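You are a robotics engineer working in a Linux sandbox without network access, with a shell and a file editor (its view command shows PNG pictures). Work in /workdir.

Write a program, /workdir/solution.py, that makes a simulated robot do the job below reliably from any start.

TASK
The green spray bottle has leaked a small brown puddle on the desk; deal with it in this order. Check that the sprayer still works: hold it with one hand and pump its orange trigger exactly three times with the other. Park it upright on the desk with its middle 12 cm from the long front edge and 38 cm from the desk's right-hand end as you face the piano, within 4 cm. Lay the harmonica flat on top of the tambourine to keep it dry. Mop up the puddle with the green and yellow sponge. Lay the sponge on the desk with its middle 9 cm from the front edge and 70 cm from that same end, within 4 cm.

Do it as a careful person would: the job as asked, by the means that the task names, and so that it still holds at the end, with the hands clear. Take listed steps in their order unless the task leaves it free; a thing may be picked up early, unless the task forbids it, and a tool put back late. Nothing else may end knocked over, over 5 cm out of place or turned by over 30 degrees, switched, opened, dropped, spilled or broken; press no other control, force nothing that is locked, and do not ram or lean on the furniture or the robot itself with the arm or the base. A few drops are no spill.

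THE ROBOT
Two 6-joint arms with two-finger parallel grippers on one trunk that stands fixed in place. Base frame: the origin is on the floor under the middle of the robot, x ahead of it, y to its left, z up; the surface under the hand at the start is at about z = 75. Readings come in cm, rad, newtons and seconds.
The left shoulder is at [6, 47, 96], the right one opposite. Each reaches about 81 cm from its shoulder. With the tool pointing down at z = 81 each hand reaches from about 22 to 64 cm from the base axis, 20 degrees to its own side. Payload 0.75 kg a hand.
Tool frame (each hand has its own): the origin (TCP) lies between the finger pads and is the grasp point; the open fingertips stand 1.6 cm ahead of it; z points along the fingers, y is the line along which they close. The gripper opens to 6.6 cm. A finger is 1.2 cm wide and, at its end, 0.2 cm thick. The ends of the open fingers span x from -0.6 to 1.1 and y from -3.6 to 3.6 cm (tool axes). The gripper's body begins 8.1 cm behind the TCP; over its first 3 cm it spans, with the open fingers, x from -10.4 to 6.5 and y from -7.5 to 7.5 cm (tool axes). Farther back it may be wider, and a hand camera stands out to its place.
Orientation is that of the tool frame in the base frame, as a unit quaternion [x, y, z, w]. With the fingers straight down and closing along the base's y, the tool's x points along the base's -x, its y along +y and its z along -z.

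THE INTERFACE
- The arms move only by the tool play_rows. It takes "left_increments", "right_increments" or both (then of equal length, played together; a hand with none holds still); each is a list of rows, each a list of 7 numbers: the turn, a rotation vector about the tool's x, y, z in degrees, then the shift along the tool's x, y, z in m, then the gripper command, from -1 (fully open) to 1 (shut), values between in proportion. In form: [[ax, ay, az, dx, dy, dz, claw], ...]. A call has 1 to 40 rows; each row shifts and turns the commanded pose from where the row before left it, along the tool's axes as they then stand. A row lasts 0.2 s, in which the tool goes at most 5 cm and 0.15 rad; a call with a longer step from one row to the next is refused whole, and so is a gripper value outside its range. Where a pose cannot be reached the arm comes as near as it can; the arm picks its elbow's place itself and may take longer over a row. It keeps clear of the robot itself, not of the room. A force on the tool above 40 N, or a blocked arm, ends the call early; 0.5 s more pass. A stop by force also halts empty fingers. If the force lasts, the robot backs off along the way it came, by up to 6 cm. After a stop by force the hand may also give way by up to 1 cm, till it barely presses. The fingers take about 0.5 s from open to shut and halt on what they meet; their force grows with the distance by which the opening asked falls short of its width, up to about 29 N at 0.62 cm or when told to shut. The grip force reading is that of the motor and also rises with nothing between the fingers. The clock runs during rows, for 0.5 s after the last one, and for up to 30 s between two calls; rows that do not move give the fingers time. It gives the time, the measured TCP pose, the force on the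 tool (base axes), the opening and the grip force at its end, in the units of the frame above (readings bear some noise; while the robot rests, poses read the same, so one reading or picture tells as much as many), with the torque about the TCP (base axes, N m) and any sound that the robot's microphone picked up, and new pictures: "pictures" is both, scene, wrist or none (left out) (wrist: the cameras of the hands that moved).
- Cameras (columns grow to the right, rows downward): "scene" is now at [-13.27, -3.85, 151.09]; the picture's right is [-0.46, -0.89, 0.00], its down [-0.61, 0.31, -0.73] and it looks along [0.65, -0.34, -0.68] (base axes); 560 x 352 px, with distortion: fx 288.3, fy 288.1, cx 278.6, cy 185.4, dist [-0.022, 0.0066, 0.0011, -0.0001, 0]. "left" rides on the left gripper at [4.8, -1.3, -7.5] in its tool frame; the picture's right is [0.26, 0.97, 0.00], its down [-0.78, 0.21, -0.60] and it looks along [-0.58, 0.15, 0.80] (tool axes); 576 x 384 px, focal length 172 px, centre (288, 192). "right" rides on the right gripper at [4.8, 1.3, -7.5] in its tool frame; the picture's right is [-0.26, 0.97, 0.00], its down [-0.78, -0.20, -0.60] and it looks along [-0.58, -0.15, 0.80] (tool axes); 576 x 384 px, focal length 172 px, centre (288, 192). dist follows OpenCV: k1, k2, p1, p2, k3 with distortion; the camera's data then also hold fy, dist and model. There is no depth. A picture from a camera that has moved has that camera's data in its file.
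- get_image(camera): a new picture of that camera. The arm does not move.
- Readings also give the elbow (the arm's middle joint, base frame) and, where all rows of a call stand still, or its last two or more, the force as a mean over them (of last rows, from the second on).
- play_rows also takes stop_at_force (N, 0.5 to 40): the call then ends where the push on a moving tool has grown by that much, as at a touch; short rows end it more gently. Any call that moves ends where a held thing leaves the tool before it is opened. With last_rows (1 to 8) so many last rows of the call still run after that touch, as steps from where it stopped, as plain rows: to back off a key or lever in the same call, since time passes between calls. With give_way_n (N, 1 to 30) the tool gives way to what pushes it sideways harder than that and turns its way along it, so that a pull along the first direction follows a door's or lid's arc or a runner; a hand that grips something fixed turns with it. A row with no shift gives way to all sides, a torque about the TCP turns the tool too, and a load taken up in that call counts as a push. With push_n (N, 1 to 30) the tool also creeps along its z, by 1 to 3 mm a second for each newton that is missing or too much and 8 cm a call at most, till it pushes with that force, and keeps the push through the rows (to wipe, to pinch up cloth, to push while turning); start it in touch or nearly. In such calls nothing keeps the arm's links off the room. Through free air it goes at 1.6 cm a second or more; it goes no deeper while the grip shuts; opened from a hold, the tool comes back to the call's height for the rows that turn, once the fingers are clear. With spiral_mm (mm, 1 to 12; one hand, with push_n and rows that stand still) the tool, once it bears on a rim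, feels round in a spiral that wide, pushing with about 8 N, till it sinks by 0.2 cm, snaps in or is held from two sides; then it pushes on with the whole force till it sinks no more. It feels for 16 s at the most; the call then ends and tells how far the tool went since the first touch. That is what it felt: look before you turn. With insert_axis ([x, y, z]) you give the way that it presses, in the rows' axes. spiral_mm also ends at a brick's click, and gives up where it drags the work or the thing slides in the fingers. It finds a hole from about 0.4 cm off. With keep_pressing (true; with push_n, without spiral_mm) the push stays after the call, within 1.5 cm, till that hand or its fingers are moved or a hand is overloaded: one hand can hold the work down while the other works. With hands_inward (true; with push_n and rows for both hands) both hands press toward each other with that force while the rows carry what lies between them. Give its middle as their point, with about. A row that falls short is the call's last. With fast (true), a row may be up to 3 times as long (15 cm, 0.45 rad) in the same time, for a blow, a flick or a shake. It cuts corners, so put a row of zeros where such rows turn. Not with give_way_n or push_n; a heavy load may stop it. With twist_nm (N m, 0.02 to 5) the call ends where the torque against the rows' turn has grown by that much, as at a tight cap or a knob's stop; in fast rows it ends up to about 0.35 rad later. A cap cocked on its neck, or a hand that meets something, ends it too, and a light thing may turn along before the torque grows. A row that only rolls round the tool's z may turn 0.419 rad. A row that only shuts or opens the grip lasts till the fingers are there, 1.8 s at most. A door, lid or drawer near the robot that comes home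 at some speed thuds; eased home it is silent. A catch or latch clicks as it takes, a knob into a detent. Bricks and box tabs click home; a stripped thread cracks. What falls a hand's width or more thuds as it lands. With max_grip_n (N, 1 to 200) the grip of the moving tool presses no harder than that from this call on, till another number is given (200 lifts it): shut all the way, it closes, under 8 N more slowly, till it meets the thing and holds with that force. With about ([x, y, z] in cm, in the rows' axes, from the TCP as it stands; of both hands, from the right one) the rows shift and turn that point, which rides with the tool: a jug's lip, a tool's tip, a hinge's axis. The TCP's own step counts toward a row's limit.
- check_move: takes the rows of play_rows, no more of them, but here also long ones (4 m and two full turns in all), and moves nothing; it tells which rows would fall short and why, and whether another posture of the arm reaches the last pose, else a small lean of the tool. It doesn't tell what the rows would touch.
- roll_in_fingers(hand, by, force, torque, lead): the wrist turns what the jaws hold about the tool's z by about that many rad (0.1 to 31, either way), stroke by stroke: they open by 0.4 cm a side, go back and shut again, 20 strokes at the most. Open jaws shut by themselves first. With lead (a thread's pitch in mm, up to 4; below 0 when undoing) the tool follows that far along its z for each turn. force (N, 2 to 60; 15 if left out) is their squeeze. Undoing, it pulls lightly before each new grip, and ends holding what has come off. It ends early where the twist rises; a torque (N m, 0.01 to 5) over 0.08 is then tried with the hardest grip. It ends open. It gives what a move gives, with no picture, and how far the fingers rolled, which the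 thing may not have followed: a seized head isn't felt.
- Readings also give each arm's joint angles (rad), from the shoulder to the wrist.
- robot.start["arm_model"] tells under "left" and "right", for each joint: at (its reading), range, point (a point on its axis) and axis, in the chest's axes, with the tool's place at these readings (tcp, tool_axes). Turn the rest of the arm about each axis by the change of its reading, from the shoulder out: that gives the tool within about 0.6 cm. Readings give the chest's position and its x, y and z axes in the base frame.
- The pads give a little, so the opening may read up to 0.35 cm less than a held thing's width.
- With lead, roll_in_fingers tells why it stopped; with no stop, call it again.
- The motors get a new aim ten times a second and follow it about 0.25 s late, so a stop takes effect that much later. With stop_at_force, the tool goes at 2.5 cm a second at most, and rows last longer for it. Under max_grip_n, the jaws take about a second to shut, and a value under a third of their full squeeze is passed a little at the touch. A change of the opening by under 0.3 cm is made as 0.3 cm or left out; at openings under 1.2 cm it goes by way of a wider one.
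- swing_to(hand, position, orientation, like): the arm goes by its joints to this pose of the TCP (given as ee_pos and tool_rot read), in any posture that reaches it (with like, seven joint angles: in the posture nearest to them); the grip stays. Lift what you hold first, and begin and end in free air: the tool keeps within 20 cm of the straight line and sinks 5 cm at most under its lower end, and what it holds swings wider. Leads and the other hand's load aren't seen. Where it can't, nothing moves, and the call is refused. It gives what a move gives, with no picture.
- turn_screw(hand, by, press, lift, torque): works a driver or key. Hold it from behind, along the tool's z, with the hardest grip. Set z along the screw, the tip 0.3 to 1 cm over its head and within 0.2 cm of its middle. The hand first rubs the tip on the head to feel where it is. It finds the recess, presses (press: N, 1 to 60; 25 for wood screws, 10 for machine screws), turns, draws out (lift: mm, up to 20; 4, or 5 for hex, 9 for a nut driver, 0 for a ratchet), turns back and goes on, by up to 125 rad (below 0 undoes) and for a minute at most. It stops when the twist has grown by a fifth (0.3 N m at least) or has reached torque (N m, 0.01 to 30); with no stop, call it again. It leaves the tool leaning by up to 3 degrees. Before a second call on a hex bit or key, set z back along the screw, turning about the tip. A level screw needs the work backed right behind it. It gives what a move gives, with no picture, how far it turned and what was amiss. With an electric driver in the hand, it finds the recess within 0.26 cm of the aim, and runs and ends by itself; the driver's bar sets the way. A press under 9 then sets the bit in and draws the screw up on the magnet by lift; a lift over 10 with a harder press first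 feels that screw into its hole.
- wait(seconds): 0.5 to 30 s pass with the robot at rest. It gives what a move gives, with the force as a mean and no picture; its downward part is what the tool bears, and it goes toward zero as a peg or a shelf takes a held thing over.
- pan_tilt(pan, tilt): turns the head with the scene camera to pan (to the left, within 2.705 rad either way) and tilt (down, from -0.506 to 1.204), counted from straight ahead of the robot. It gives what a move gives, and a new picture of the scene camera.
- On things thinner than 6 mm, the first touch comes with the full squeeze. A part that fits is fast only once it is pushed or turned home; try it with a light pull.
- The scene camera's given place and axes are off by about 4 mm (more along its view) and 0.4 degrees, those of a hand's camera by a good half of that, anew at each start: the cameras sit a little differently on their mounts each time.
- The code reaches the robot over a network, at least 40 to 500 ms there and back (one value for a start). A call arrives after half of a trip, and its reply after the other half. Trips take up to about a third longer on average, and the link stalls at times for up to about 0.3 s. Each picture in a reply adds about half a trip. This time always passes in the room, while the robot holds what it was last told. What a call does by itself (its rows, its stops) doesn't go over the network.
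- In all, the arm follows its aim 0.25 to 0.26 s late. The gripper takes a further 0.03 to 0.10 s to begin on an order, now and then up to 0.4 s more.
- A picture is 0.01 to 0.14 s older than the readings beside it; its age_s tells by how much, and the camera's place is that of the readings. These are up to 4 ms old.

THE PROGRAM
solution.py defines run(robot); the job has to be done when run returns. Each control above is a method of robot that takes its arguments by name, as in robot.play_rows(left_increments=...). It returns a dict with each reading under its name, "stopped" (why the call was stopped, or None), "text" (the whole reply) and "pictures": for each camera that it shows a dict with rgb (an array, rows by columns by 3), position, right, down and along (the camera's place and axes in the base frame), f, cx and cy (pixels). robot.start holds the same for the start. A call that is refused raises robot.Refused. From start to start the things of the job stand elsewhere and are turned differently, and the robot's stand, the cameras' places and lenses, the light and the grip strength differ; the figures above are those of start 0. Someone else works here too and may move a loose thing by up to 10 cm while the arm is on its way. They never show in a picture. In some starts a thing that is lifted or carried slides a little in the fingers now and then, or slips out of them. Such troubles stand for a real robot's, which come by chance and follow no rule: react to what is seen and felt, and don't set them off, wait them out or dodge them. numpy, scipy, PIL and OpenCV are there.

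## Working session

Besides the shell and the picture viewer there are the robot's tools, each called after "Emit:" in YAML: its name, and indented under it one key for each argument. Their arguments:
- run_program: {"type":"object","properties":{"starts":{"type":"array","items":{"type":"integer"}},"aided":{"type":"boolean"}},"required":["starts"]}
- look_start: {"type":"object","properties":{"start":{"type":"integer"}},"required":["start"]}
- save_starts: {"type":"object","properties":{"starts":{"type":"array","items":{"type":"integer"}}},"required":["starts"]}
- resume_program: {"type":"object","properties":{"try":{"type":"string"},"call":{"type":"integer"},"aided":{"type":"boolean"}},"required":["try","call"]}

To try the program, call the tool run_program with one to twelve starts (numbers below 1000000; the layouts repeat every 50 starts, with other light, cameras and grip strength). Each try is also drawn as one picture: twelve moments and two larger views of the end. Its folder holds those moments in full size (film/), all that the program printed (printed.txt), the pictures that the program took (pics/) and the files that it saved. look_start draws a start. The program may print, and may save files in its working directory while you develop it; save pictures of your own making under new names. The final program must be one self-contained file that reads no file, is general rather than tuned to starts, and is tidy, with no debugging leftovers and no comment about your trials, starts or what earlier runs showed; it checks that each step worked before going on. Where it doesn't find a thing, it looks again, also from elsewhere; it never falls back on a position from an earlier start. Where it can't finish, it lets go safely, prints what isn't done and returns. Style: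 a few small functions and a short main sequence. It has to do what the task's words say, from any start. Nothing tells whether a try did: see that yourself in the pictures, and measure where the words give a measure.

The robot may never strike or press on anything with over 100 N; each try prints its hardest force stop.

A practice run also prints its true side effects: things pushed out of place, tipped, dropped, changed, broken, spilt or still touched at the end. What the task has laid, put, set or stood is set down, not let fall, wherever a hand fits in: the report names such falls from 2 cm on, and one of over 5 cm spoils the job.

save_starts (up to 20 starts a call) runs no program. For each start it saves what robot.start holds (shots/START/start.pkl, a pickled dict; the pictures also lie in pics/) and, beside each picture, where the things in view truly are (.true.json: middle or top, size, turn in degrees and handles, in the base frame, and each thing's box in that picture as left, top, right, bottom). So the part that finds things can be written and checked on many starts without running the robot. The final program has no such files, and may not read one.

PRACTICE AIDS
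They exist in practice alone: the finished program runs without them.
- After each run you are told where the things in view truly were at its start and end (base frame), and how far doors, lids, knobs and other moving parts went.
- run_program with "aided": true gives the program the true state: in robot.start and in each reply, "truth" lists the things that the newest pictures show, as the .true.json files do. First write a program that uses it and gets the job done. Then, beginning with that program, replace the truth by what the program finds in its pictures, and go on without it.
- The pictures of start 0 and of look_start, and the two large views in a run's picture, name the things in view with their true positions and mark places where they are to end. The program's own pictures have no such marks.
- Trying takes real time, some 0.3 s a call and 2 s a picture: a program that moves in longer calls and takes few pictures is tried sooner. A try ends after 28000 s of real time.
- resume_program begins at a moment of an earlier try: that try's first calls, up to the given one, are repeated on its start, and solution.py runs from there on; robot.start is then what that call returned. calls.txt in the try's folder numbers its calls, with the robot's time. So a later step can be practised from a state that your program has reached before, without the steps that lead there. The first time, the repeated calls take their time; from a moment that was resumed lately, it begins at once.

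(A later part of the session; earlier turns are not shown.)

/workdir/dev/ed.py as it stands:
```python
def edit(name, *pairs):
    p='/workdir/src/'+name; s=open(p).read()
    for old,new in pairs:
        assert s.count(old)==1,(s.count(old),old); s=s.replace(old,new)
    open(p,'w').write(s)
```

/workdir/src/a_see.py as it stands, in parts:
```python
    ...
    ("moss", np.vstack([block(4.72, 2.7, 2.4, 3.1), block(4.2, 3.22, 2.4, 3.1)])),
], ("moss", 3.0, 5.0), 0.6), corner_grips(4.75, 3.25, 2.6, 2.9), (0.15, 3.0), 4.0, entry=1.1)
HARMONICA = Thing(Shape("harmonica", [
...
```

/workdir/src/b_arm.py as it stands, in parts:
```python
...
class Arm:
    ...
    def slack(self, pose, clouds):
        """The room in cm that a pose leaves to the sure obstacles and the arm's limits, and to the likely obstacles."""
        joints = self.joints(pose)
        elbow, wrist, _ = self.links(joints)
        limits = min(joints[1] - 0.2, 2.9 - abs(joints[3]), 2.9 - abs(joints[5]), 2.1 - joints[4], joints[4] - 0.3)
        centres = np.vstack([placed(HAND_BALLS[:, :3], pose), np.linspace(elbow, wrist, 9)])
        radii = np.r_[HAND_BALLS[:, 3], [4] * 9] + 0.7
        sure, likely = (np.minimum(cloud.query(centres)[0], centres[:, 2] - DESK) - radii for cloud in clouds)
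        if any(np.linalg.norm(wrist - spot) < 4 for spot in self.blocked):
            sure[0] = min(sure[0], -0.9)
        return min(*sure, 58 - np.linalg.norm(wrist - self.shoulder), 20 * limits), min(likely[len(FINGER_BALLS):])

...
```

```bash
cd /workdir && cat src/c_job.py; cat mk.sh; cat dev/ed.py; cat dev/debug.py
```

```text
# ---------------------------------------------------------------- the job

PUMPS, TRIES = 3, 8
BOTTLE_PLACE, SPONGE_PLACE = np.array([12.0, 38, 0]), np.array([9.0, 70, 0])    # from the desk's front right corner
BOTTLE_MIDDLE = np.array([1.15, 0, 0])
PUMP_POSES = [on_desk((32.5, -11.5), yaw) for yaw in (-105, -115)]
PINCH = np.array([1.6, 0, 15.8]), yawed(90) @ LEVEL    # in the bottle's frame: fingers at the trigger and the neck


def measure_desk(place):
    """Find the tambourine and the desk's front right corner."""
    place.drum = place.find(TAMBOURINE)
    views = [arm.look(place.scene) for arm in (place.left, place.right)]
    fronts = [border(view, grid((8, 32), ys, 0.25)[::-1], 0.2, 2) for view, ys in zip(views, ((22, 52), (-50, -28)))]
    fronts = [front[0] for front in fronts if front is not None]
    end = border(place.scene, grid((26, 42), (-90, -40), 0.25).transpose(1, 0, 2)[::-1], 0.3, 8)
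    require(fronts and np.ptp(fronts) < 3 and end is not None, "the desk's edges are not to be seen")
    place.corner = np.array([np.mean(fronts), end[1], 0])


def straddle_trigger(left, bottle):
    """Bring the open fingers round the neck and the trigger, looking at each step; gives the bottle's pose."""
    def short_of_it(gap):
        return chain(chain(bottle, PINCH), (-UP * gap, np.eye(3)))
    left.move(shifted(short_of_it(10), UP * 4))
    left.move(short_of_it(8))
    bottle, _ = fit(left.look(), BOTTLE.shape, bottle, (1, 1, 1, 3, 3, 3))
    for gap, doubt in ((6, 0.6), (3.5, 0.3), (2.8, 0.2), (0.6, 0.15)):
        bottle, quality = fit(left.look(), SPRAYER, bottle, [doubt] * 3 + [1 + 4 * doubt] * 3)
        require(quality > SPRAYER.least, "the trigger is not to be seen")
        left.settle(short_of_it(gap), (0.25, 0.13, 0.3) if 1 < gap < 4 else 0.3)
    return bottle


def pump(left, bottle):
    """One stroke. The hand follows the trigger, so that the other finger stays at the neck."""
    left.settle(shifted(chain(bottle, PINCH), UP * 0.3), (0.25, 0.6, 0.5))
    left.relax()
    home = left.aim
    for widths in ([6.0, 5.5, 5.0, 4.5, 4.0] + [3.5] * 4, [4.2, 4.8, 5.4, 6.0] + [OPENING] * 4):
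        left.play([shifted(home, -bottle[1][:, 0] * np.clip((5.8 - width) / 2, 0, 0.7)) for width in widths],
                  [1 - 2 * width / OPENING for width in widths])


def test_sprayer(place):
    """Each full stroke clicks. After one that does not, the fingers are set anew."""
    left, right = place.left, place.right
    place.bring(right, BOTTLE, PUMP_POSES)
    try:
        bottle = straddle_trigger(left, held(right))
        for count in range(place.link.clicks, PUMPS):
            if place.link.clicks == count:
                right.check()
                pump(left, bottle)
    finally:
        left.jaws(OPENING)
        left.nudge(-left.pose()[1][:, 2] * 9)
        left.move(left.rest)


def park_bottle(place):
    goals = [shifted(goal, -goal[1] @ BOTTLE_MIDDLE) for goal in turns(place.corner + BOTTLE_PLACE)]
    set_down(place.right, place.bring(place.right, BOTTLE, goals))


def bottle_parked(place, within=2.4):
    return not place.right.load and apart(placed(BOTTLE_MIDDLE, place.find(BOTTLE.shape)),
                                          place.corner + BOTTLE_PLACE) < within


def tip_flat(place):
    """Take a harmonica that has fallen on its edge, roll it past its tipping point and draw the fingers out."""
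    pose, quality = best_fit(place.scene, ON_EDGE.shape, grid((-6, 7), (-6, 7), 1.5).reshape(-1, 3) + place.lost)
    arm, way = place.better_arm(ON_EDGE, pose, [chain(pose, (UP * 2.5, turn([roll, 0, 0]))) for roll in (-50, 50)])
    require(quality > ON_EDGE.shape.least and way.slack > -1, "the harmonica is not to be had")
    place.grasp(arm, ON_EDGE, pose, way.grip)
    rolled = chain(way.goal, way.grip)
    arm.nudge(UP * 4)
    arm.settle(rolled)
    arm.lower(rolled[0] - UP * 1.6)
    arm.jaws(3.0)
    arm.load = None
    arm.nudge(-rolled[1][:, 2] * 6)
    place.survey()


def lay_harmonica(place):
    """The tambourine is at the end of the arm's reach, so the harmonica goes a little short of its middle."""
    right = place.right
    try:
        place.find(HARMONICA.shape)
    except Trouble:
        require(place.lost is not None, "the harmonica is not to be seen")
        tip_flat(place)
    reach = apart(place.drum[0], right.shoulder)
    spot = place.drum[0] + (right.shoulder - place.drum[0]) / reach * np.clip(reach - 68, 1.0, 3.5)
    goal = place.bring(right, HARMONICA, turns(spot, DRUM_HEIGHT))
    seen, quality = fit(right.look(), TAMBOURINE, place.drum, (2, 2, 0, 0, 0, 0))
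    require(quality > 0.3 and apart(seen[0], goal[0]) < 4.5 and apart(seen[0], place.drum[0]) < 2.5,
            "the tambourine has moved")
    set_down(right, goal)


def harmonica_laid(place):
    """Whether a long thing lies near the middle of the tambourine's skin."""
    place.drum = place.find(TAMBOURINE)
    spots = grid((-8, 8), (-8, 8), 0.25, DRUM_HEIGHT + 1) + place.drum[0] * [1, 1, 0]
    spots = spots[apart(spots, place.drum[0]) < 8]
    light = place.scene.sample(place.scene.rgb[..., 0], spots[None])[0]
    covered = spots[light < 0.85 * np.median(light)]
    return 15 < len(covered) * 0.25 ** 2 < 70 and apart(covered.mean(axis=0), place.drum[0]) < 5.5


def find_puddle(place):
    """The middle of the largest stain."""
    spots = place.near()
    for view in place.views():
        labels, _ = ndimage.label(stains(view, spots) & (apart(spots, place.drum[0]) > 14))
        areas = np.bincount(labels.ravel(), minlength=2)[1:] * 0.25 ** 2
        if areas.max() > 18:
            return spots[labels == 1 + areas.argmax()].mean(axis=0)
    raise Trouble("the puddle is not to be seen")


def mop_puddle(place):
    """Rub the sponge round and round where it is wet, first barely touching, then take it aside to have a look."""
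    left = place.left
    if place.puddle is None:
        place.puddle = place.wet = find_puddle(place)
    over = place.bring(left, SPONGE, turns(place.wet))
    touching = chain(over, left.load.grip)
    left.lower(touching[0])
    for radius, depth in ((2.0, 0.1), (3.0, 0.25)):
        for angle in range(0, 360, 45):
            if not left.approach(shifted(touching, yawed(angle) @ [radius, 0, -depth]), 0.4):
                touching = shifted(touching, UP * 0.2)    # it drags too hard
            left.check()
    place.rubs += 1
    carry(left, shifted(over, np.array([0, 20, 0])))
    place.look()


def puddle_gone(place):
    """Whether the desk round the puddle is clean. A speck that outlasts several rubs is taken to be in the wood."""
    spots = place.near()
    for view in place.views() if place.rubs else []:
        if view.bare(spots)[apart(spots, place.puddle) < 4].mean() > 0.9:
            wet = spots[stains(view, spots) & (apart(spots, place.puddle) < 5.5)]
            place.wet = wet.mean(axis=0) if len(wet) else place.puddle
            return len(wet) * 0.25 ** 2 < 0.5 * place.rubs
    return False


def lay_sponge(place):
    set_down(place.left, place.bring(place.left, SPONGE, turns(place.corner + SPONGE_PLACE)))


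def sponge_laid(place):
    return not place.left.load and apart(place.find(SPONGE.shape)[0], place.corner + SPONGE_PLACE) < 2.4


Step = namedtuple("Step", "words act done")
MEASURE = Step("measure the desk", measure_desk, lambda place: place.corner is not None)
PUMP = Step("pump the sprayer three times", test_sprayer, lambda place: place.link.clicks >= PUMPS)
PARK = Step("park the spray bottle", park_bottle, bottle_parked)
RESCUE = Step("lay the harmonica on the tambourine", lay_harmonica, harmonica_laid)
MOP = Step("mop up the puddle", mop_puddle, puddle_gone)
LAY = Step("lay the sponge down", lay_sponge, sponge_laid)


def attempt(place, step):
    """Act till the step is seen to be done; after trouble, let go and look again. Gives whether it was done."""
    for tries in range(TRIES + 1):
        try:
            if not (place.left.load or place.right.load):
                place.survey()
            if step.done(place):
                return True
            require(tries < TRIES, "it has been tried often enough")
            step.act(place)
        except Trouble as trouble:
            print(f"Trying to {step.words}: {trouble}.")
            place.let_go()
    return False


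def run(robot):
    place = Workplace(robot)
    job = [MEASURE, PUMP, PARK, RESCUE, MOP, LAY]
    review = [PARK._replace(done=lambda place: bottle_parked(place, within=3.2)), RESCUE]
    for steps in (job, review):
        for number, step in enumerate(steps):
            if not attempt(place, step):
                print("Not done:", "; ".join(undone.words for undone in steps[number:]))
                return
    print("All done.")
#!/bin/sh
cd /workdir; cat src/a_see.py src/b_arm.py src/c_job.py "$@" > solution.py; python -c "import solution"
def edit(name, *pairs):
    p='/workdir/src/'+name; s=open(p).read()
    for old,new in pairs:
        assert s.count(old)==1,(s.count(old),old); s=s.replace(old,new)
    open(p,'w').write(s)


# ---- development only
import pickle, traceback, sys
np.set_printoptions(precision=2, suppress=True, linewidth=200)
RESUME = None
_LOG, _STATE, _FITS, _NOTES = [], {}, [], []
def note(*a, loud=False):
    s = ' '.join(['[%d %.0fs]' % (len(_LOG), _STATE.get('clock', 0))] + [('%.2f' % v) if isinstance(v, (float, np.floating)) else str(v) for v in a])
    _NOTES.append(s)
    if loud: print(s)
class _Rec:
    def __init__(s, robot):
        s._r = robot; s.start = robot.start; s.Refused = robot.Refused; s.old = []
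        if RESUME:
            s.start, log = pickle.load(open('/workdir/runs/%s/log.pkl' % RESUME[0], 'rb'))[:2]; s.old = log[:RESUME[1]]
        _STATE['start'] = s.start
    def __getattr__(s, n):
        def call(**kw):
            if len(_LOG) < len(s.old): assert s.old[len(_LOG)][0] == n, 'replay differs at %d' % len(_LOG)
            rep = s.old[len(_LOG)][2] if len(_LOG) < len(s.old) else getattr(s._r, n)(**kw); _LOG.append((n, kw, dict(rep)))
            if 'clock' in rep: _STATE['clock'] = rep['clock']
            if rep.get('stopped'): note('STOPPED', str(rep['stopped'])[:150], loud='as much as was asked' not in rep['stopped'])
            if rep.get('heard'): note('SOUND', rep['heard'], loud=rep['heard'] != 'click')
            return rep
        return call
def _p(pose): return '%s %s' % (pose[0], Rotation.from_matrix(pose[1]).as_euler('ZYX', degrees=True).round())
def _wrap(owner, name, after):
    get = (lambda: owner[name]) if isinstance(owner, dict) else (lambda: getattr(owner, name))
    f = get()
    def g(*a, **k):
        out = f(*a, **k); after(out, *a, **k); return out
    g.__name__ = name
    owner.__setitem__(name, g) if isinstance(owner, dict) else setattr(owner, name, g)
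def _fit(out, view, shape, guess, doubt, rounds=25):
    if rounds > 6:
        call = max([i for i, l in enumerate(_LOG) for p in (l[2].get('pictures') or {}).values() if p is view.camera] or [-1])
        _FITS.append((call, shape.name, view.origin.copy(), view.axes.copy(), view.gain, out))
        note('fit', call + 1, shape.name[:16], _p(out[0]), 'q', out[1])
def _arm(tag):
    def after(out, arm, *a, **k):
        r = arm.link.readings
        if tag == 'nudge' and sys._getframe(2).f_code.co_name in ('lower', 'relax'): return
        miss = 'miss %s' % (a[0][0] - arm.pose()[0]) if tag == 'approach' else ('-> %s' % (out if not isinstance(out, float) else round(out, 2)))
        note(' ', tag, arm.side[0], arm.pose()[0], miss, 'lag', (arm.reading()[0] - arm.aim[0]).round(1), 'F', np.round(r[arm.side + '_contact_force']), 'w', arm.width(), r[arm.side + '_gripper_force'])
    return after
_G = globals()
_wrap(_G, 'fit', _fit)
_wrap(_G, 'register', lambda o, *a: note('reg', o[0], Rotation.from_matrix(o[1]).as_rotvec(degrees=True), o[2]))
_wrap(_G, 'lens_error', lambda o, *a: note('lens', o[0], o[1]) if o[1] > 0.8 else 0)
_wrap(_G, 'plan', lambda o, arm, *a: note('plan', arm.side, 'slack', o.slack, *(() if o.grip is None else ('grip', o.grip[0], 'z', o.grip[1][:, 2], 'camhigh', o.grip[1][2, 0], 'goal', _p(o.goal)))))
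_wrap(_G, 'measure_desk', lambda o, p: note('corner', p.corner))
for _n in ('approach', 'lower', 'jaws', 'nudge', 'relax'): _wrap(Arm, _n, _arm(_n))
MEASURE = MEASURE._replace(act=measure_desk)
_wrap(_G, 'stains', lambda o, v, s: note('stains', o.sum() / 16))
_require = require
def require(c, m):
    if not c: note('TROUBLE', m); print('[%d]' % len(_LOG), end=' ')
    _require(c, m)
_run = run
def run(robot):
    try: _run(_Rec(robot))
    except Exception: print(traceback.format_exc()[-1200:])
    finally:
        pickle.dump((_STATE['start'], _LOG, _FITS), open('log.pkl', 'wb')); open('notes.txt', 'w').write('\n'.join(_NOTES) + '\n')
```

```bash
cd /workdir && cp -r src src_v33 && python - <<'E'
import sys
sys.path.insert(0,'dev')
from ed import edit
edit('a_see.py',("(0.15, 3.0), 4.0, entry=1.1)","(0.04, 3.0), 3.0, entry=1.1)"))
edit('b_arm.py',("58 - np.linalg.norm(wrist - self.shoulder)","57 - np.linalg.norm(wrist - self.shoulder)"))
E
./mk.sh dev/debug.py; python dev/st.py 033; python dev/sum.py 033; ls runs | tail -15
```

```text
runs/033_start104 39.25 rest 0.0 near 0.0 bare 1.00
runs/033_start114 41.0625 rest 0.0 near 0.0 bare 1.00
runs/033_start117 39.3125 rest 0.0 near 0.0 bare 1.00
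runs/033_start118 40.0625 rest 0.0 near 0.0 bare 1.00
runs/033_start119 38.375 rest 0.0 near 0.0 bare 1.00
runs/033_start120 38.0625 rest 0.0 near 0.0 bare 1.00
runs/033_start121 39.1875 rest 0.0 near 0.0 bare 1.00
runs/033_start122 39.5625 rest 0.0 near 0.0 bare 1.00
runs/033_start123 39.5625 rest 0.0 near 0.0 bare 1.00
runs/033_start124 4.0 rest 0.0 near 4.875 bare 0.16
runs/033_start125 37.3125 rest 0.0 near 0.0 bare 1.00
runs/033_start126 40.0 rest 0.0 near 0.0 bare 1.00
032_start113
032_start114
032_start116
033_start104
033_start114
033_start117
033_start118
033_start119
033_start120
033_start121
033_start122
033_start123
033_start124
033_start125
033_start126
```

View /workdir/tmp/a.png

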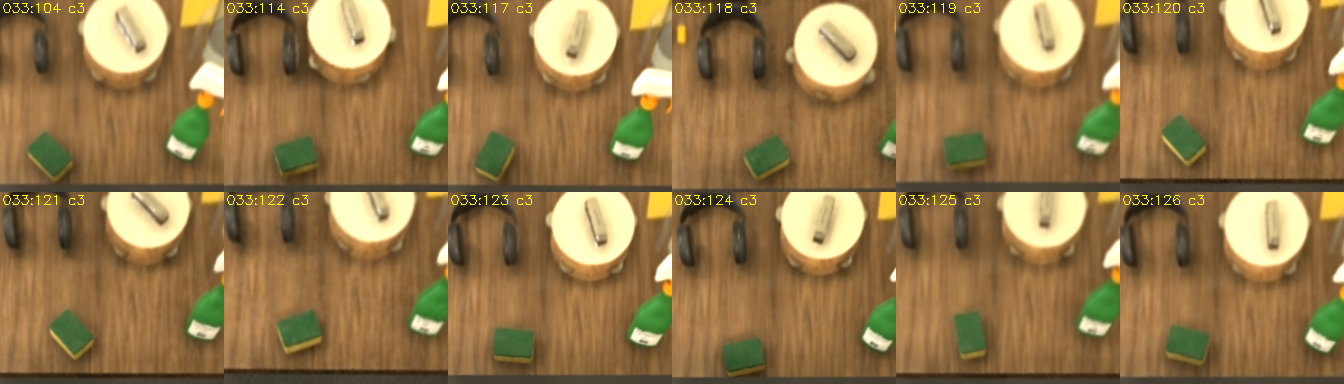

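```bash
cd /workdir && cat dev/st.py; grep -n "stains" runs/033_start124/notes.txt; cat runs/033_start124/printed.txt
```

```text
import sys,glob,pickle,re
import numpy as np
exec(open('src/a_see.py').read()+open('src/b_arm.py').read())
for d in sorted(sum((glob.glob('runs/%03d_start*'%int(r)) for r in sys.argv[1:]),[])):
    st,log,fits=pickle.load(open(d+'/log.pkl','rb'))
    notes=open(d+'/notes.txt').read()
    calls=[int(c) for c in re.findall(r'\[(\d+) \d+s\] stains',notes)]
    sc={i+1:l[2]['pictures']['scene'] for i,l in enumerate(log) if 'scene' in (l[2].get('pictures') or {})}
    calls=[c for c in calls if c in sc]
    if len(calls)<2: continue
    corner=np.array(re.search(r'corner \[(.*?)\]',notes).group(1).split(),float)
    spots=grid((corner[0]+3,54),(-40,40),.25)
    drum=[f[5][0][0] for f in fits if f[1]=='tambourine'][-1]
    v=View(sc[calls[-2]]); lab,_=ndimage.label(stains(v,spots)&(apart(spots,drum)>14)); a=np.bincount(lab.ravel(),minlength=2)[1:]; P=lab==1+a.argmax()
    w=View(sc[calls[-1]]); s=stains(w,spots)
    print(d,P.sum()/16,'rest',s[P].sum()/16,'near',s[ndimage.binary_dilation(P,iterations=12)].sum()/16,'bare %.2f'%w.bare(spots)[P].mean())
87:[106 236s] stains 67.12
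124:[164 311s] stains 22.19
148:[201 357s] stains 22.06
[202] Trying to lay the sponge down: the sponge is not in the hand.
All done.
```

Emit:
run_program:
  starts: [118,124,121,100,112,127,128,129,161,168,171,174]

```text
start 118: the program ran to its end; ended at 355 s after 183 calls; force stops 0; side effects: none; picture: runs/034_start118/film.png
truly, at the start (base frame, cm): plant mister middle [25.8, -23.4, 86.2], turned -163.0 degrees; plant mister trigger middle [28.8, -22.5, 93.0], turned to -0.0 degrees (shut 0.0, open 20.0); desk front strip top [31.5, 45.0, 75.0], turned -90.0 degrees; harmonica middle [42.6, 3.4, 76.0], turned 88.0 degrees; tambourine middle [53.2, -16.9, 77.4], turned 3.0 degrees; sponge middle [31.4, 9.2, 76.6]; water jug middle [53.0, -42.0, 82.2], turned 110.0 degrees; wireless headphones middle [56.0, 7.0, 78.7], turned -90.0 degrees; lid middle [47.2, -65.8, 96.0], turned -90.0 degrees; water bottle middle [47.2, -65.8, 85.6], turned -90.0 degrees; yellow memory stick middle [60.5, 20.0, 75.4], turned -90.0 degrees; blue memory stick middle [60.5, 24.0, 75.4], turned -90.0 degrees; b six piano key middle [76.8, 8.6, 83.8], turned to -0.0 degrees (shut 0.0, open 2.0); pencil middle [70.5, -13.5, 75.4], turned -97.0 degrees; a six piano key middle [76.9, 11.1, 83.8], turned to -0.0 degrees (shut 0.0, open 2.0); c seven piano key middle [77.6, 6.4, 83.7], turned to -0.0 degrees (shut 0.0, open 2.0)
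truly, at the end (base frame, cm): plant mister middle [30.5, -33.9, 86.2], turned 75.0 degrees; plant mister trigger middle [29.7, -36.8, 93.0], turned to -0.0 degrees (shut 0.0, open 20.0); desk front strip top [31.5, 45.0, 75.0], turned -90.0 degrees; harmonica middle [51.8, -17.9, 80.9], turned 14.0 degrees; tambourine middle [53.2, -16.9, 77.4], turned 3.0 degrees; sponge middle [28.1, -0.3, 76.6]; lid middle [47.2, -65.8, 96.0], turned -90.0 degrees; water jug middle [53.0, -42.0, 82.2], turned 110.0 degrees; mug middle [56.0, 42.0, 79.7], turned -60.0 degrees; water bottle middle [47.2, -65.8, 85.6], turned -90.0 degrees; blue memory stick middle [60.5, 24.0, 75.4], turned -90.0 degrees; yellow memory stick middle [60.5, 20.0, 75.4], turned -90.0 degrees
truly, parts that move: plant mister trigger turns from 0 (shut) to 20 (open) degrees: -0 at the start, -0 to 20 on the way, -0 at the end; b six piano key turns from 0 (shut) to 2 (open) degrees: -0 at the start, -0 to -0 on the way, -0 at the end; a six piano key turns from 0 (shut) to 2 (open) degrees: -0 at the start, -0 to -0 on the way, -0 at the end; c seven piano key turns from 0 (shut) to 2 (open) degrees: -0 at the start, -0 to -0 on the way, -0 at the end; g six piano key turns from 0 (shut) to 2 (open) degrees: -0 at the start, -0 to -0 on the way, -0 at the end; f six piano key turns from 0 (shut) to 2 (open) degrees: -0 at the start, -0 to -0 on the way, -0 at the end; a sharp six piano key turns from 0 (shut) to 2 (open) degrees: -0 at the start, -0 to -0 on the way, -0 at the end; e six piano key turns from 0 (shut) to 2 (open) degrees: -0 at the start, -0 to -0 on the way, -0 at the end
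All done.

start 124: the program ran to its end; ended at 345 s after 173 calls; force stops 0; side effects: none; picture: runs/034_start124/film.png
truly, at the start (base frame, cm): plant mister middle [22.5, -9.7, 86.2], turned 3.0 degrees; plant mister trigger middle [19.5, -9.9, 93.0], turned to -0.0 degrees (shut 0.0, open 20.0); desk front strip top [31.5, 50.0, 75.0], turned -90.0 degrees; harmonica middle [43.7, 7.3, 76.0], turned 85.0 degrees; tambourine middle [57.3, -13.9, 77.4], turned -91.0 degrees; sponge middle [30.9, 15.9, 76.6]; wireless headphones middle [56.0, 12.0, 78.7], turned -90.0 degrees; yellow memory stick middle [60.5, 25.0, 75.4], turned -90.0 degrees; water jug middle [53.0, -37.0, 82.2], turned 110.0 degrees; blue memory stick middle [60.5, 29.0, 75.4], turned -90.0 degrees; b six piano key middle [76.8, 13.6, 83.7], turned to -0.0 degrees (shut 0.0, open 2.0); a six piano key middle [76.9, 16.1, 83.8], turned to -0.0 degrees (shut 0.0, open 2.0); c seven piano key middle [77.6, 11.4, 83.8], turned to -0.0 degrees (shut 0.0, open 2.0); g six piano key middle [77.0, 18.6, 83.8], turned to -0.0 degrees (shut 0.0, open 2.0); f six piano key middle [77.1, 21.1, 83.8], turned to -0.0 degrees (shut 0.0, open 2.0); e six piano key middle [77.4, 23.0, 83.8], turned to -0.0 degrees (shut 0.0, open 2.0)
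truly, at the end (base frame, cm): plant mister middle [30.2, -28.8, 86.2], turned 60.0 degrees; plant mister trigger middle [28.7, -31.4, 93.0], turned to -0.0 degrees (shut 0.0, open 20.0); desk front strip top [31.5, 50.0, 75.0], turned -90.0 degrees; harmonica middle [55.2, -14.0, 80.9], turned -14.0 degrees; tambourine middle [57.3, -13.9, 77.4], turned -91.0 degrees; sponge middle [28.0, 4.1, 76.6]; water jug middle [53.0, -37.0, 82.2], turned 110.0 degrees; water bottle middle [47.2, -60.8, 85.6], turned -90.0 degrees; mug middle [56.0, 47.0, 79.7], turned -60.0 degrees; blue memory stick middle [60.5, 29.0, 75.4], turned -90.0 degrees; wireless headphones middle [56.7, 12.5, 78.7], turned -87.0 degrees; yellow memory stick middle [60.5, 25.0, 75.4], turned -90.0 degrees
truly, parts that move: plant mister trigger turns from 0 (shut) to 20 (open) degrees: -0 at the start, -0 to 20 on the way, -0 at the end; b six piano key turns from 0 (shut) to 2 (open) degrees: -0 at the start, -0 to -0 on the way, -0 at the end; a six piano key turns from 0 (shut) to 2 (open) degrees: -0 at the start, -0 to -0 on the way, -0 at the end; c seven piano key turns from 0 (shut) to 2 (open) degrees: -0 at the start, -0 to -0 on the way, -0 at the end; g six piano key turns from 0 (shut) to 2 (open) degrees: -0 at the start, -0 to -0 on the way, -0 at the end; f six piano key turns from 0 (shut) to 2 (open) degrees: -0 at the start, -0 to -0 on the way, -0 at the end; e six piano key turns from 0 (shut) to 2 (open) degrees: -0 at the start, -0 to -0 on the way, -0 at the end; a sharp six piano key turns from 0 (shut) to 2 (open) degrees: -0 at the start, -0 to -0 on the way, -0 at the end
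All done.

start 121: the program ran to its end; ended at 394 s after 185 calls; force stops 0; side effects: none; picture: runs/034_start121/film.png
truly, at the start (base frame, cm): plant mister middle [41.8, -17.5, 86.2], turned 132.0 degrees; plant mister trigger middle [43.8, -19.8, 93.0], turned to -0.0 degrees (shut 0.0, open 20.0); desk front strip top [36.5, 50.0, 75.0], turned -90.0 degrees; harmonica middle [47.0, 0.0, 76.0], turned -90.0 degrees; tambourine middle [60.5, -14.0, 77.4], turned -90.0 degrees; sponge middle [28.3, 6.9, 76.6]; wireless headphones middle [61.0, 12.0, 78.7], turned -90.0 degrees; water jug middle [58.0, -37.0, 82.2], turned 110.0 degrees; lid middle [52.2, -60.8, 96.0], turned -90.0 degrees; yellow memory stick middle [65.5, 25.0, 75.4], turned -90.0 degrees; blue memory stick middle [65.5, 29.0, 75.4], turned -90.0 degrees
truly, at the end (base frame, cm): plant mister middle [34.1, -27.1, 86.2], turned 75.0 degrees; plant mister trigger middle [33.3, -30.0, 93.0], turned to -0.0 degrees (shut 0.0, open 20.0); desk front strip top [36.5, 50.0, 75.0], turned -90.0 degrees; harmonica middle [58.9, -14.9, 80.9], turned 174.0 degrees; tambourine middle [60.5, -14.0, 77.4], turned -90.0 degrees; sponge middle [31.0, 4.2, 76.6]; lid middle [52.2, -60.8, 96.0], turned -90.0 degrees; water bottle middle [52.2, -60.8, 85.6], turned -90.0 degrees; water jug middle [58.0, -37.0, 82.2], turned 110.0 degrees; mug middle [61.0, 47.0, 79.7], turned -60.0 degrees
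truly, parts that move: plant mister trigger turns from 0 (shut) to 20 (open) degrees: -0 at the start, -0 to 20 on the way, -0 at the end; c seven piano key turns from 0 (shut) to 2 (open) degrees: -0 at the start, -0 to -0 on the way, -0 at the end; b six piano key turns from 0 (shut) to 2 (open) degrees: -0 at the start, -0 to -0 on the way, -0 at the end; a six piano key turns from 0 (shut) to 2 (open) degrees: -0 at the start, -0 to -0 on the way, -0 at the end; g six piano key turns from 0 (shut) to 2 (open) degrees: -0 at the start, -0 to -0 on the way, -0 at the end; a sharp six piano key turns from 0 (shut) to 2 (open) degrees: -0 at the start, -0 to -0 on the way, -0 at the end; f six piano key turns from 0 (shut) to 2 (open) degrees: -0 at the start, -0 to -0 on the way, -0 at the end; e six piano key turns from 0 (shut) to 2 (open) degrees: -0 at the start, -0 to -0 on the way, -0 at the end
All done.

start 100: the program ran to its end; ended at 351 s after 193 calls; force stops 0; side effects: none; picture: runs/034_start100/film.png
truly, at the start (base frame, cm): plant mister middle [37.6, -18.0, 86.2], turned -168.0 degrees; plant mister trigger middle [40.6, -17.4, 93.0], turned to -0.0 degrees (shut 0.0, open 20.0); desk front strip top [36.5, 45.0, 75.0], turned -90.0 degrees; harmonica middle [47.0, -5.0, 76.0], turned -90.0 degrees; tambourine middle [60.5, -19.0, 77.4], turned -90.0 degrees; sponge middle [43.1, 16.6, 76.6]; wireless headphones middle [61.0, 7.0, 78.7], turned -90.0 degrees; water jug middle [58.0, -42.0, 82.2], turned 110.0 degrees; lid middle [52.2, -65.8, 96.0], turned -90.0 degrees; yellow memory stick middle [65.5, 20.0, 75.4], turned -90.0 degrees; blue memory stick middle [65.5, 24.0, 75.4], turned -90.0 degrees
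truly, at the end (base frame, cm): plant mister middle [33.6, -33.4, 86.2], turned 74.0 degrees; plant mister trigger middle [32.8, -36.4, 93.0], turned to -0.0 degrees (shut 0.0, open 20.0); desk front strip top [36.5, 45.0, 75.0], turned -90.0 degrees; harmonica middle [59.2, -19.8, 80.9], turned -178.0 degrees; tambourine middle [60.5, -19.0, 77.4], turned -90.0 degrees; sponge middle [30.8, -1.1, 76.6]; water jug middle [58.0, -42.0, 82.2], turned 110.0 degrees; water bottle middle [52.2, -65.8, 85.6], turned -90.0 degrees; mug middle [61.0, 42.0, 79.7], turned -60.0 degrees
truly, parts that move: plant mister trigger turns from 0 (shut) to 20 (open) degrees: -0 at the start, -0 to 20 on the way, -0 at the end; c seven piano key turns from 0 (shut) to 2 (open) degrees: -0 at the start, -0 to -0 on the way, -0 at the end; b six piano key turns from 0 (shut) to 2 (open) degrees: -0 at the start, -0 to -0 on the way, -0 at the end; a six piano key turns from 0 (shut) to 2 (open) degrees: -0 at the start, -0 to -0 on the way, -0 at the end; g six piano key turns from 0 (shut) to 2 (open) degrees: -0 at the start, -0 to -0 on the way, -0 at the end; a sharp six piano key turns from 0 (shut) to 2 (open) degrees: -0 at the start, -0 to -0 on the way, -0 at the end; f six piano key turns from 0 (shut) to 2 (open) degrees: -0 at the start, -0 to -0 on the way, -0 at the end; d six piano key turns from 0 (shut) to 2 (open) degrees: -0 at the start, -0 to -0 on the way, -0 at the end
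All done.

start 112: the program ran to its end; ended at 563 s after 255 calls; force stops 0; side effects: none; picture: runs/034_start112/film.png
truly, at the start (base frame, cm): plant mister middle [43.1, -19.7, 86.2], turned -56.0 degrees; plant mister trigger middle [41.4, -17.2, 93.0], turned to -0.0 degrees (shut 0.0, open 20.0); desk front strip top [36.5, 50.0, 75.0], turned -90.0 degrees; harmonica middle [47.8, 4.9, 76.0], turned 94.0 degrees; tambourine middle [60.5, -14.1, 77.4], turned -90.0 degrees; sponge middle [43.6, 17.0, 76.6]; water jug middle [58.0, -37.0, 82.2], turned 110.0 degrees; lid middle [52.2, -60.8, 96.0], turned -90.0 degrees; water bottle middle [52.2, -60.8, 85.6], turned -90.0 degrees; wireless headphones middle [61.0, 12.0, 78.7], turned -90.0 degrees
truly, at the end (base frame, cm): plant mister middle [34.5, -26.3, 86.2], turned 60.0 degrees; plant mister trigger middle [33.0, -29.0, 93.0], turned to -0.0 degrees (shut 0.0, open 20.0); desk front strip top [36.5, 50.0, 75.0], turned -90.0 degrees; harmonica middle [59.3, -14.5, 80.9], turned -180.0 degrees; tambourine middle [60.5, -14.1, 77.4], turned -90.0 degrees; sponge middle [31.8, 7.7, 76.6]; water jug middle [58.0, -37.0, 82.2], turned 110.0 degrees; water bottle middle [52.2, -60.8, 85.6], turned -90.0 degrees; mug middle [61.0, 47.0, 79.7], turned -60.0 degrees
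truly, parts that move: plant mister trigger turns from 0 (shut) to 20 (open) degrees: -0 at the start, -0 to 20 on the way, -0 at the end; b six piano key turns from 0 (shut) to 2 (open) degrees: -0 at the start, -0 to -0 on the way, -0 at the end; c seven piano key turns from 0 (shut) to 2 (open) degrees: -0 at the start, -0 to -0 on the way, -0 at the end; a six piano key turns from 0 (shut) to 2 (open) degrees: -0 at the start, -0 to -0 on the way, -0 at the end; g six piano key turns from 0 (shut) to 2 (open) degrees: -0 at the start, -0 to -0 on the way, -0 at the end; a sharp six piano key turns from 0 (shut) to 2 (open) degrees: -0 at the start, -0 to -0 on the way, -0 at the end; f six piano key turns from 0 (shut) to 2 (open) degrees: -0 at the start, -0 to -0 on the way, -0 at the end
[23 57s] STOPPED stopped in row 1 (right hand): the held thing left the tool; the commanded pose is now the measured one
[23] Trying to pump the sprayer three times: the spray bottle is not in the hand.
[146 350s] STOPPED stopped in row 8 (right hand): the held thing left the tool; the commanded pose is now the measured one
[146] Trying to lay the harmonica on the tambourine: the harmonica is not in the hand.
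All done.

start 127: the program ran to its end; ended at 375 s after 181 calls; force stops 0; side effects: none; picture: runs/034_start127/film.png
truly, at the start (base frame, cm): plant mister middle [37.9, -12.0, 86.2], turned 110.0 degrees; plant mister trigger middle [39.0, -14.9, 93.0], turned to -0.0 degrees (shut 0.0, open 20.0); desk front strip top [31.5, 50.0, 75.0], turned -90.0 degrees; harmonica middle [42.0, 0.0, 76.0], turned -90.0 degrees; tambourine middle [56.4, -12.6, 77.4], turned -91.0 degrees; sponge middle [35.2, 17.9, 76.6]; wireless headphones middle [56.0, 12.0, 78.7], turned -90.0 degrees; water jug middle [53.0, -37.0, 82.2], turned 110.0 degrees; yellow memory stick middle [60.5, 25.0, 75.4], turned -90.0 degrees; blue memory stick middle [60.5, 29.0, 75.4], turned -90.0 degrees
truly, at the end (base frame, cm): plant mister middle [30.1, -27.7, 86.2], turned 73.0 degrees; plant mister trigger middle [29.2, -30.6, 93.0], turned to -0.0 degrees (shut 0.0, open 20.0); desk front strip top [31.5, 50.0, 75.0], turned -90.0 degrees; harmonica middle [54.6, -13.6, 80.9], turned -163.0 degrees; tambourine middle [56.4, -12.6, 77.4], turned -91.0 degrees; sponge middle [26.8, 4.6, 76.6]; water jug middle [53.0, -37.0, 82.2], turned 110.0 degrees; water bottle middle [47.2, -60.8, 85.6], turned -90.0 degrees; mug middle [56.0, 47.0, 79.7], turned -60.0 degrees; blue memory stick middle [60.5, 29.0, 75.4], turned -90.0 degrees; wireless headphones middle [56.0, 12.0, 78.7], turned -90.0 degrees; yellow memory stick middle [60.5, 25.0, 75.4], turned -90.0 degrees
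truly, parts that move: plant mister trigger turns from 0 (shut) to 20 (open) degrees: -0 at the start, -0 to 20 on the way, -0 at the end; c seven piano key turns from 0 (shut) to 2 (open) degrees: -0 at the start, -0 to -0 on the way, -0 at the end; b six piano key turns from 0 (shut) to 2 (open) degrees: -0 at the start, -0 to -0 on the way, -0 at the end; a six piano key turns from 0 (shut) to 2 (open) degrees: -0 at the start, -0 to -0 on the way, -0 at the end; a sharp six piano key turns from 0 (shut) to 2 (open) degrees: -0 at the start, -0 to -0 on the way, -0 at the end; g six piano key turns from 0 (shut) to 2 (open) degrees: -0 at the start, -0 to -0 on the way, -0 at the end; f six piano key turns from 0 (shut) to 2 (open) degrees: -0 at the start, -0 to -0 on the way, -0 at the end; e six piano key turns from 0 (shut) to 2 (open) degrees: -0 at the start, -0 to -0 on the way, -0 at the end
All done.

start 128: the program ran to its end; ended at 394 s after 199 calls; force stops 0; side effects: none; picture: runs/034_start128/film.png
truly, at the start (base frame, cm): plant mister middle [21.7, -11.2, 86.2], turned -125.0 degrees; plant mister trigger middle [23.4, -8.7, 93.0], turned to -0.0 degrees (shut 0.0, open 20.0); desk front strip top [31.5, 50.0, 75.0], turned -90.0 degrees; harmonica middle [38.8, -11.7, 76.0], turned 69.0 degrees; tambourine middle [56.5, -14.7, 77.4], turned -1.0 degrees; sponge middle [36.4, 10.2, 76.6]; lid middle [47.2, -60.8, 96.0], turned -90.0 degrees; water bottle middle [47.2, -60.8, 85.6], turned -90.0 degrees; water jug middle [53.0, -37.0, 82.2], turned 110.0 degrees; wireless headphones middle [56.0, 12.0, 78.7], turned -90.0 degrees
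truly, at the end (base frame, cm): plant mister middle [30.9, -28.5, 86.3], turned 76.0 degrees; plant mister trigger middle [30.2, -31.5, 93.0], turned to -0.0 degrees (shut 0.0, open 20.0); desk front strip top [31.5, 50.0, 75.0], turned -90.0 degrees; harmonica middle [56.3, -15.8, 80.9], turned 166.0 degrees; tambourine middle [56.5, -14.7, 77.4], turned -2.0 degrees; sponge middle [27.8, 4.2, 76.6]; water jug middle [53.0, -37.0, 82.2], turned 110.0 degrees; water bottle middle [47.2, -60.8, 85.6], turned -90.0 degrees; mug middle [56.0, 47.0, 79.7], turned -60.0 degrees; blue memory stick middle [60.5, 29.0, 75.4], turned -90.0 degrees; wireless headphones middle [56.0, 12.0, 78.7], turned -90.0 degrees; yellow memory stick middle [60.5, 25.0, 75.4], turned -90.0 degrees
truly, parts that move: plant mister trigger turns from 0 (shut) to 20 (open) degrees: -0 at the start, -0 to 20 on the way, -0 at the end; c seven piano key turns from 0 (shut) to 2 (open) degrees: -0 at the start, -0 to -0 on the way, -0 at the end; b six piano key turns from 0 (shut) to 2 (open) degrees: -0 at the start, -0 to -0 on the way, -0 at the end; a six piano key turns from 0 (shut) to 2 (open) degrees: -0 at the start, -0 to -0 on the way, -0 at the end; a sharp six piano key turns from 0 (shut) to 2 (open) degrees: -0 at the start, -0 to -0 on the way, -0 at the end
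All done.

start 129: the program ran to its end; ended at 355 s after 187 calls; force stops 0; side effects: none; picture: runs/034_start129/film.png
truly, at the start (base frame, cm): plant mister middle [23.2, -11.5, 86.2], turned -80.0 degrees; plant mister trigger middle [22.6, -8.4, 93.0], turned to -0.0 degrees (shut 0.0, open 20.0); desk front strip top [31.5, 50.0, 75.0], turned -90.0 degrees; harmonica middle [42.9, 5.7, 76.0], turned -93.0 degrees; tambourine middle [57.2, -13.3, 77.4], turned 92.0 degrees; sponge middle [33.1, 12.0, 76.6]; wireless headphones middle [56.0, 12.0, 78.7], turned -90.0 degrees; water jug middle [53.0, -37.0, 82.2], turned 110.0 degrees
truly, at the end (base frame, cm): plant mister middle [30.3, -28.3, 86.3], turned 60.0 degrees; plant mister trigger middle [28.8, -31.0, 93.0], turned to -0.0 degrees (shut 0.0, open 20.0); desk front strip top [31.5, 50.0, 75.0], turned -90.0 degrees; harmonica middle [56.1, -12.8, 80.9], turned 165.0 degrees; tambourine middle [57.2, -13.3, 77.4], turned 92.0 degrees; sponge middle [29.1, 5.3, 76.6]; water jug middle [53.0, -37.0, 82.2], turned 110.0 degrees; water bottle middle [47.2, -60.8, 85.6], turned -90.0 degrees; mug middle [56.0, 47.0, 79.7], turned -60.0 degrees; blue memory stick middle [60.5, 29.0, 75.4], turned -90.0 degrees; wireless headphones middle [56.0, 12.0, 78.7], turned -90.0 degrees; yellow memory stick middle [60.5, 25.0, 75.4], turned -90.0 degrees
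truly, parts that move: plant mister trigger turns from 0 (shut) to 20 (open) degrees: -0 at the start, -0 to 20 on the way, -0 at the end; b six piano key turns from 0 (shut) to 2 (open) degrees: -0 at the start, -0 to -0 on the way, -0 at the end; c seven piano key turns from 0 (shut) to 2 (open) degrees: -0 at the start, -0 to -0 on the way, -0 at the end; a six piano key turns from 0 (shut) to 2 (open) degrees: -0 at the start, -0 to -0 on the way, -0 at the end; g six piano key turns from 0 (shut) to 2 (open) degrees: -0 at the start, -0 to -0 on the way, -0 at the end; f six piano key turns from 0 (shut) to 2 (open) degrees: -0 at the start, -0 to -0 on the way, -0 at the end; a sharp six piano key turns from 0 (shut) to 2 (open) degrees: -0 at the start, -0 to -0 on the way, -0 at the end
All done.

start 161: the program ran to its end; ended at 500 s after 266 calls; force stops 0; side effects: none; picture: runs/034_start161/film.png
truly, at the start (base frame, cm): plant mister middle [25.1, -10.7, 86.2], turned -166.0 degrees; desk front strip top [31.5, 50.0, 75.0], turned -90.0 degrees; harmonica middle [42.9, 3.6, 76.0], turned -79.0 degrees; tambourine middle [55.5, -14.1, 77.4], turned -90.0 degrees; sponge middle [24.9, 17.2, 76.6]; wireless headphones middle [56.0, 12.0, 78.7], turned -90.0 degrees; water jug middle [53.0, -37.0, 82.2], turned 110.0 degrees; yellow memory stick middle [60.5, 25.0, 75.4], turned -90.0 degrees; blue memory stick middle [60.5, 29.0, 75.4], turned -90.0 degrees
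truly, at the end (base frame, cm): plant mister middle [30.5, -28.0, 86.2], turned 75.0 degrees; plant mister trigger middle [29.7, -30.9, 93.0], turned to -0.0 degrees (shut 0.0, open 20.0); desk front strip top [31.5, 50.0, 75.0], turned -90.0 degrees; harmonica middle [54.3, -14.4, 80.9], turned -14.0 degrees; tambourine middle [55.5, -14.1, 77.4], turned -90.0 degrees; sponge middle [27.8, 4.2, 76.6]; water jug middle [53.0, -37.0, 82.2], turned 110.0 degrees; water bottle middle [47.2, -60.8, 85.6], turned -90.0 degrees; mug middle [56.0, 47.0, 79.7], turned -60.0 degrees; wireless headphones middle [56.0, 12.0, 78.7], turned -90.0 degrees; blue memory stick middle [60.5, 29.0, 75.4], turned -90.0 degrees; yellow memory stick middle [60.5, 25.0, 75.4], turned -90.0 degrees
truly, parts that move: plant mister trigger turns from 0 (shut) to 20 (open) degrees: -0 at the start, -0 to 20 on the way, -0 at the end; b six piano key turns from 0 (shut) to 2 (open) degrees: -0 at the start, -0 to -0 on the way, -0 at the end; a six piano key turns from 0 (shut) to 2 (open) degrees: -0 at the start, -0 to -0 on the way, -0 at the end; c seven piano key turns from 0 (shut) to 2 (open) degrees: -0 at the start, -0 to -0 on the way, -0 at the end; g six piano key turns from 0 (shut) to 2 (open) degrees: -0 at the start, -0 to -0 on the way, -0 at the end; a sharp six piano key turns from 0 (shut) to 2 (open) degrees: -0 at the start, -0 to -0 on the way, -0 at the end; f six piano key turns from 0 (shut) to 2 (open) degrees: -0 at the start, -0 to -0 on the way, -0 at the end; e six piano key turns from 0 (shut) to 2 (open) degrees: -0 at the start, -0 to -0 on the way, -0 at the end
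All done.

start 168: the program ran to its end; ended at 368 s after 189 calls; force stops 0; side effects: none; picture: runs/034_start168/film.png
truly, at the start (base frame, cm): plant mister middle [25.8, -23.4, 86.2], turned -164.0 degrees; plant mister trigger middle [28.7, -22.5, 93.0], turned to -0.0 degrees (shut 0.0, open 20.0); desk front strip top [31.5, 45.0, 75.0], turned -90.0 degrees; harmonica middle [42.6, 3.4, 76.0], turned 88.0 degrees; tambourine middle [53.2, -16.9, 77.4], turned 3.0 degrees; sponge middle [31.4, 9.2, 76.6]; water jug middle [53.0, -42.0, 82.2], turned 110.0 degrees; wireless headphones middle [56.0, 7.0, 78.7], turned -90.0 degrees; lid middle [47.2, -65.8, 96.0], turned -90.0 degrees; yellow memory stick middle [60.5, 20.0, 75.4], turned -90.0 degrees; water bottle middle [47.2, -65.8, 85.6], turned -90.0 degrees; blue memory stick middle [60.5, 24.0, 75.4], turned -90.0 degrees; pencil middle [70.5, -13.5, 75.4], turned -97.0 degrees
truly, at the end (base frame, cm): plant mister middle [30.5, -33.0, 86.2], turned 75.0 degrees; plant mister trigger middle [29.7, -35.9, 93.0], turned to -0.0 degrees (shut 0.0, open 20.0); desk front strip top [31.5, 45.0, 75.0], turned -90.0 degrees; harmonica middle [51.4, -17.8, 80.9], turned 14.0 degrees; tambourine middle [53.2, -16.9, 77.4], turned 3.0 degrees; sponge middle [27.5, -0.8, 76.6]; lid middle [47.2, -65.8, 96.0], turned -90.0 degrees; water jug middle [53.0, -42.0, 82.2], turned 110.0 degrees; mug middle [56.0, 42.0, 79.7], turned -60.0 degrees; water bottle middle [47.2, -65.8, 85.6], turned -90.0 degrees; blue memory stick middle [60.5, 24.0, 75.4], turned -90.0 degrees
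truly, parts that move: plant mister trigger turns from 0 (shut) to 20 (open) degrees: -0 at the start, -0 to 20 on the way, -0 at the end; b six piano key turns from 0 (shut) to 2 (open) degrees: -0 at the start, -0 to -0 on the way, -0 at the end; c seven piano key turns from 0 (shut) to 2 (open) degrees: -0 at the start, -0 to -0 on the way, -0 at the end; a six piano key turns from 0 (shut) to 2 (open) degrees: -0 at the start, -0 to -0 on the way, -0 at the end; g six piano key turns from 0 (shut) to 2 (open) degrees: -0 at the start, -0 to -0 on the way, -0 at the end; f six piano key turns from 0 (shut) to 2 (open) degrees: -0 at the start, -0 to -0 on the way, -0 at the end; a sharp six piano key turns from 0 (shut) to 2 (open) degrees: -0 at the start, -0 to -0 on the way, -0 at the end
All done.

start 171: the program ran to its end; ended at 380 s after 191 calls; force stops 0; side effects: none; picture: runs/034_start171/film.png
truly, at the start (base frame, cm): plant mister middle [41.8, -17.5, 86.2], turned 132.0 degrees; plant mister trigger middle [43.8, -19.8, 93.0], turned to -0.0 degrees (shut 0.0, open 20.0); desk front strip top [36.5, 50.0, 75.0], turned -90.0 degrees; harmonica middle [47.0, 0.0, 76.0], turned -90.0 degrees; tambourine middle [60.5, -14.1, 77.4], turned -90.0 degrees; sponge middle [28.3, 6.9, 76.6]; water jug middle [58.0, -37.0, 82.2], turned 110.0 degrees; wireless headphones middle [61.0, 12.0, 78.7], turned -90.0 degrees
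truly, at the end (base frame, cm): plant mister middle [34.1, -27.4, 86.2], turned 75.0 degrees; plant mister trigger middle [33.3, -30.4, 93.0], turned to -0.0 degrees (shut 0.0, open 20.0); desk front strip top [36.5, 50.0, 75.0], turned -90.0 degrees; harmonica middle [59.3, -14.0, 80.9], turned -176.0 degrees; tambourine middle [60.5, -14.1, 77.4], turned -90.0 degrees; sponge middle [31.4, 5.4, 76.6]; water jug middle [58.0, -37.0, 82.2], turned 110.0 degrees; water bottle middle [52.2, -60.8, 85.6], turned -90.0 degrees; mug middle [61.0, 47.0, 79.7], turned -60.0 degrees
truly, parts that move: plant mister trigger turns from 0 (shut) to 20 (open) degrees: -0 at the start, -0 to 20 on the way, -0 at the end; c seven piano key turns from 0 (shut) to 2 (open) degrees: -0 at the start, -0 to -0 on the way, -0 at the end; b six piano key turns from 0 (shut) to 2 (open) degrees: -0 at the start, -0 to -0 on the way, -0 at the end; a six piano key turns from 0 (shut) to 2 (open) degrees: -0 at the start, -0 to -0 on the way, -0 at the end; g six piano key turns from 0 (shut) to 2 (open) degrees: -0 at the start, -0 to -0 on the way, -0 at the end; a sharp six piano key turns from 0 (shut) to 2 (open) degrees: -0 at the start, -0 to -0 on the way, -0 at the end; f six piano key turns from 0 (shut) to 2 (open) degrees: -0 at the start, -0 to -0 on the way, -0 at the end; e six piano key turns from 0 (shut) to 2 (open) degrees: -0 at the start, -0 to -0 on the way, -0 at the end
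All done.

start 174: the program ran to its end; ended at 455 s after 192 calls; force stops 0; side effects: none; picture: runs/034_start174/film.png
truly, at the start (base frame, cm): plant mister middle [22.5, -9.7, 86.2], turned 3.0 degrees; plant mister trigger middle [19.5, -9.9, 93.0], turned to -0.0 degrees (shut 0.0, open 20.0); desk front strip top [31.5, 50.0, 75.0], turned -90.0 degrees; harmonica middle [43.7, 7.3, 76.0], turned 85.0 degrees; tambourine middle [57.3, -13.9, 77.4], turned -91.0 degrees; sponge middle [30.9, 15.9, 76.6]; water jug middle [53.0, -37.0, 82.2], turned 110.0 degrees; wireless headphones middle [56.0, 12.0, 78.7], turned -90.0 degrees; lid middle [47.2, -60.8, 96.0], turned -90.0 degrees; water bottle middle [47.2, -60.8, 85.6], turned -90.0 degrees; yellow memory stick middle [60.5, 25.0, 75.4], turned -90.0 degrees; pencil middle [70.5, -8.5, 75.4], turned -97.0 degrees; blue memory stick middle [60.5, 29.0, 75.4], turned -90.0 degrees
truly, at the end (base frame, cm): plant mister middle [30.2, -28.8, 86.2], turned 60.0 degrees; plant mister trigger middle [28.7, -31.5, 93.0], turned to -0.0 degrees (shut 0.0, open 20.0); desk front strip top [31.5, 50.0, 75.0], turned -90.0 degrees; harmonica middle [56.1, -14.6, 80.9], turned 0.0 degrees; tambourine middle [57.3, -13.9, 77.4], turned -91.0 degrees; sponge middle [26.6, 4.8, 76.6]; water jug middle [53.0, -37.0, 82.2], turned 110.0 degrees; water bottle middle [47.2, -60.8, 85.6], turned -90.0 degrees; mug middle [56.0, 47.0, 79.7], turned -60.0 degrees; wireless headphones middle [56.4, 12.3, 78.7], turned -89.0 degrees; blue memory stick middle [60.5, 29.0, 75.4], turned -90.0 degrees; yellow memory stick middle [60.5, 25.0, 75.4], turned -90.0 degrees
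truly, parts that move: plant mister trigger turns from 0 (shut) to 20 (open) degrees: -0 at the start, -0 to 20 on the way, -0 at the end; b six piano key turns from 0 (shut) to 2 (open) degrees: -0 at the start, -0 to -0 on the way, -0 at the end; c seven piano key turns from 0 (shut) to 2 (open) degrees: -0 at the start, -0 to -0 on the way, -0 at the end; a six piano key turns from 0 (shut) to 2 (open) degrees: -0 at the start, -0 to -0 on the way, -0 at the end; g six piano key turns from 0 (shut) to 2 (open) degrees: -0 at the start, -0 to -0 on the way, -0 at the end; f six piano key turns from 0 (shut) to 2 (open) degrees: -0 at the start, -0 to -0 on the way, -0 at the end; a sharp six piano key turns from 0 (shut) to 2 (open) degrees: -0 at the start, -0 to -0 on the way, -0 at the end
All done.
```

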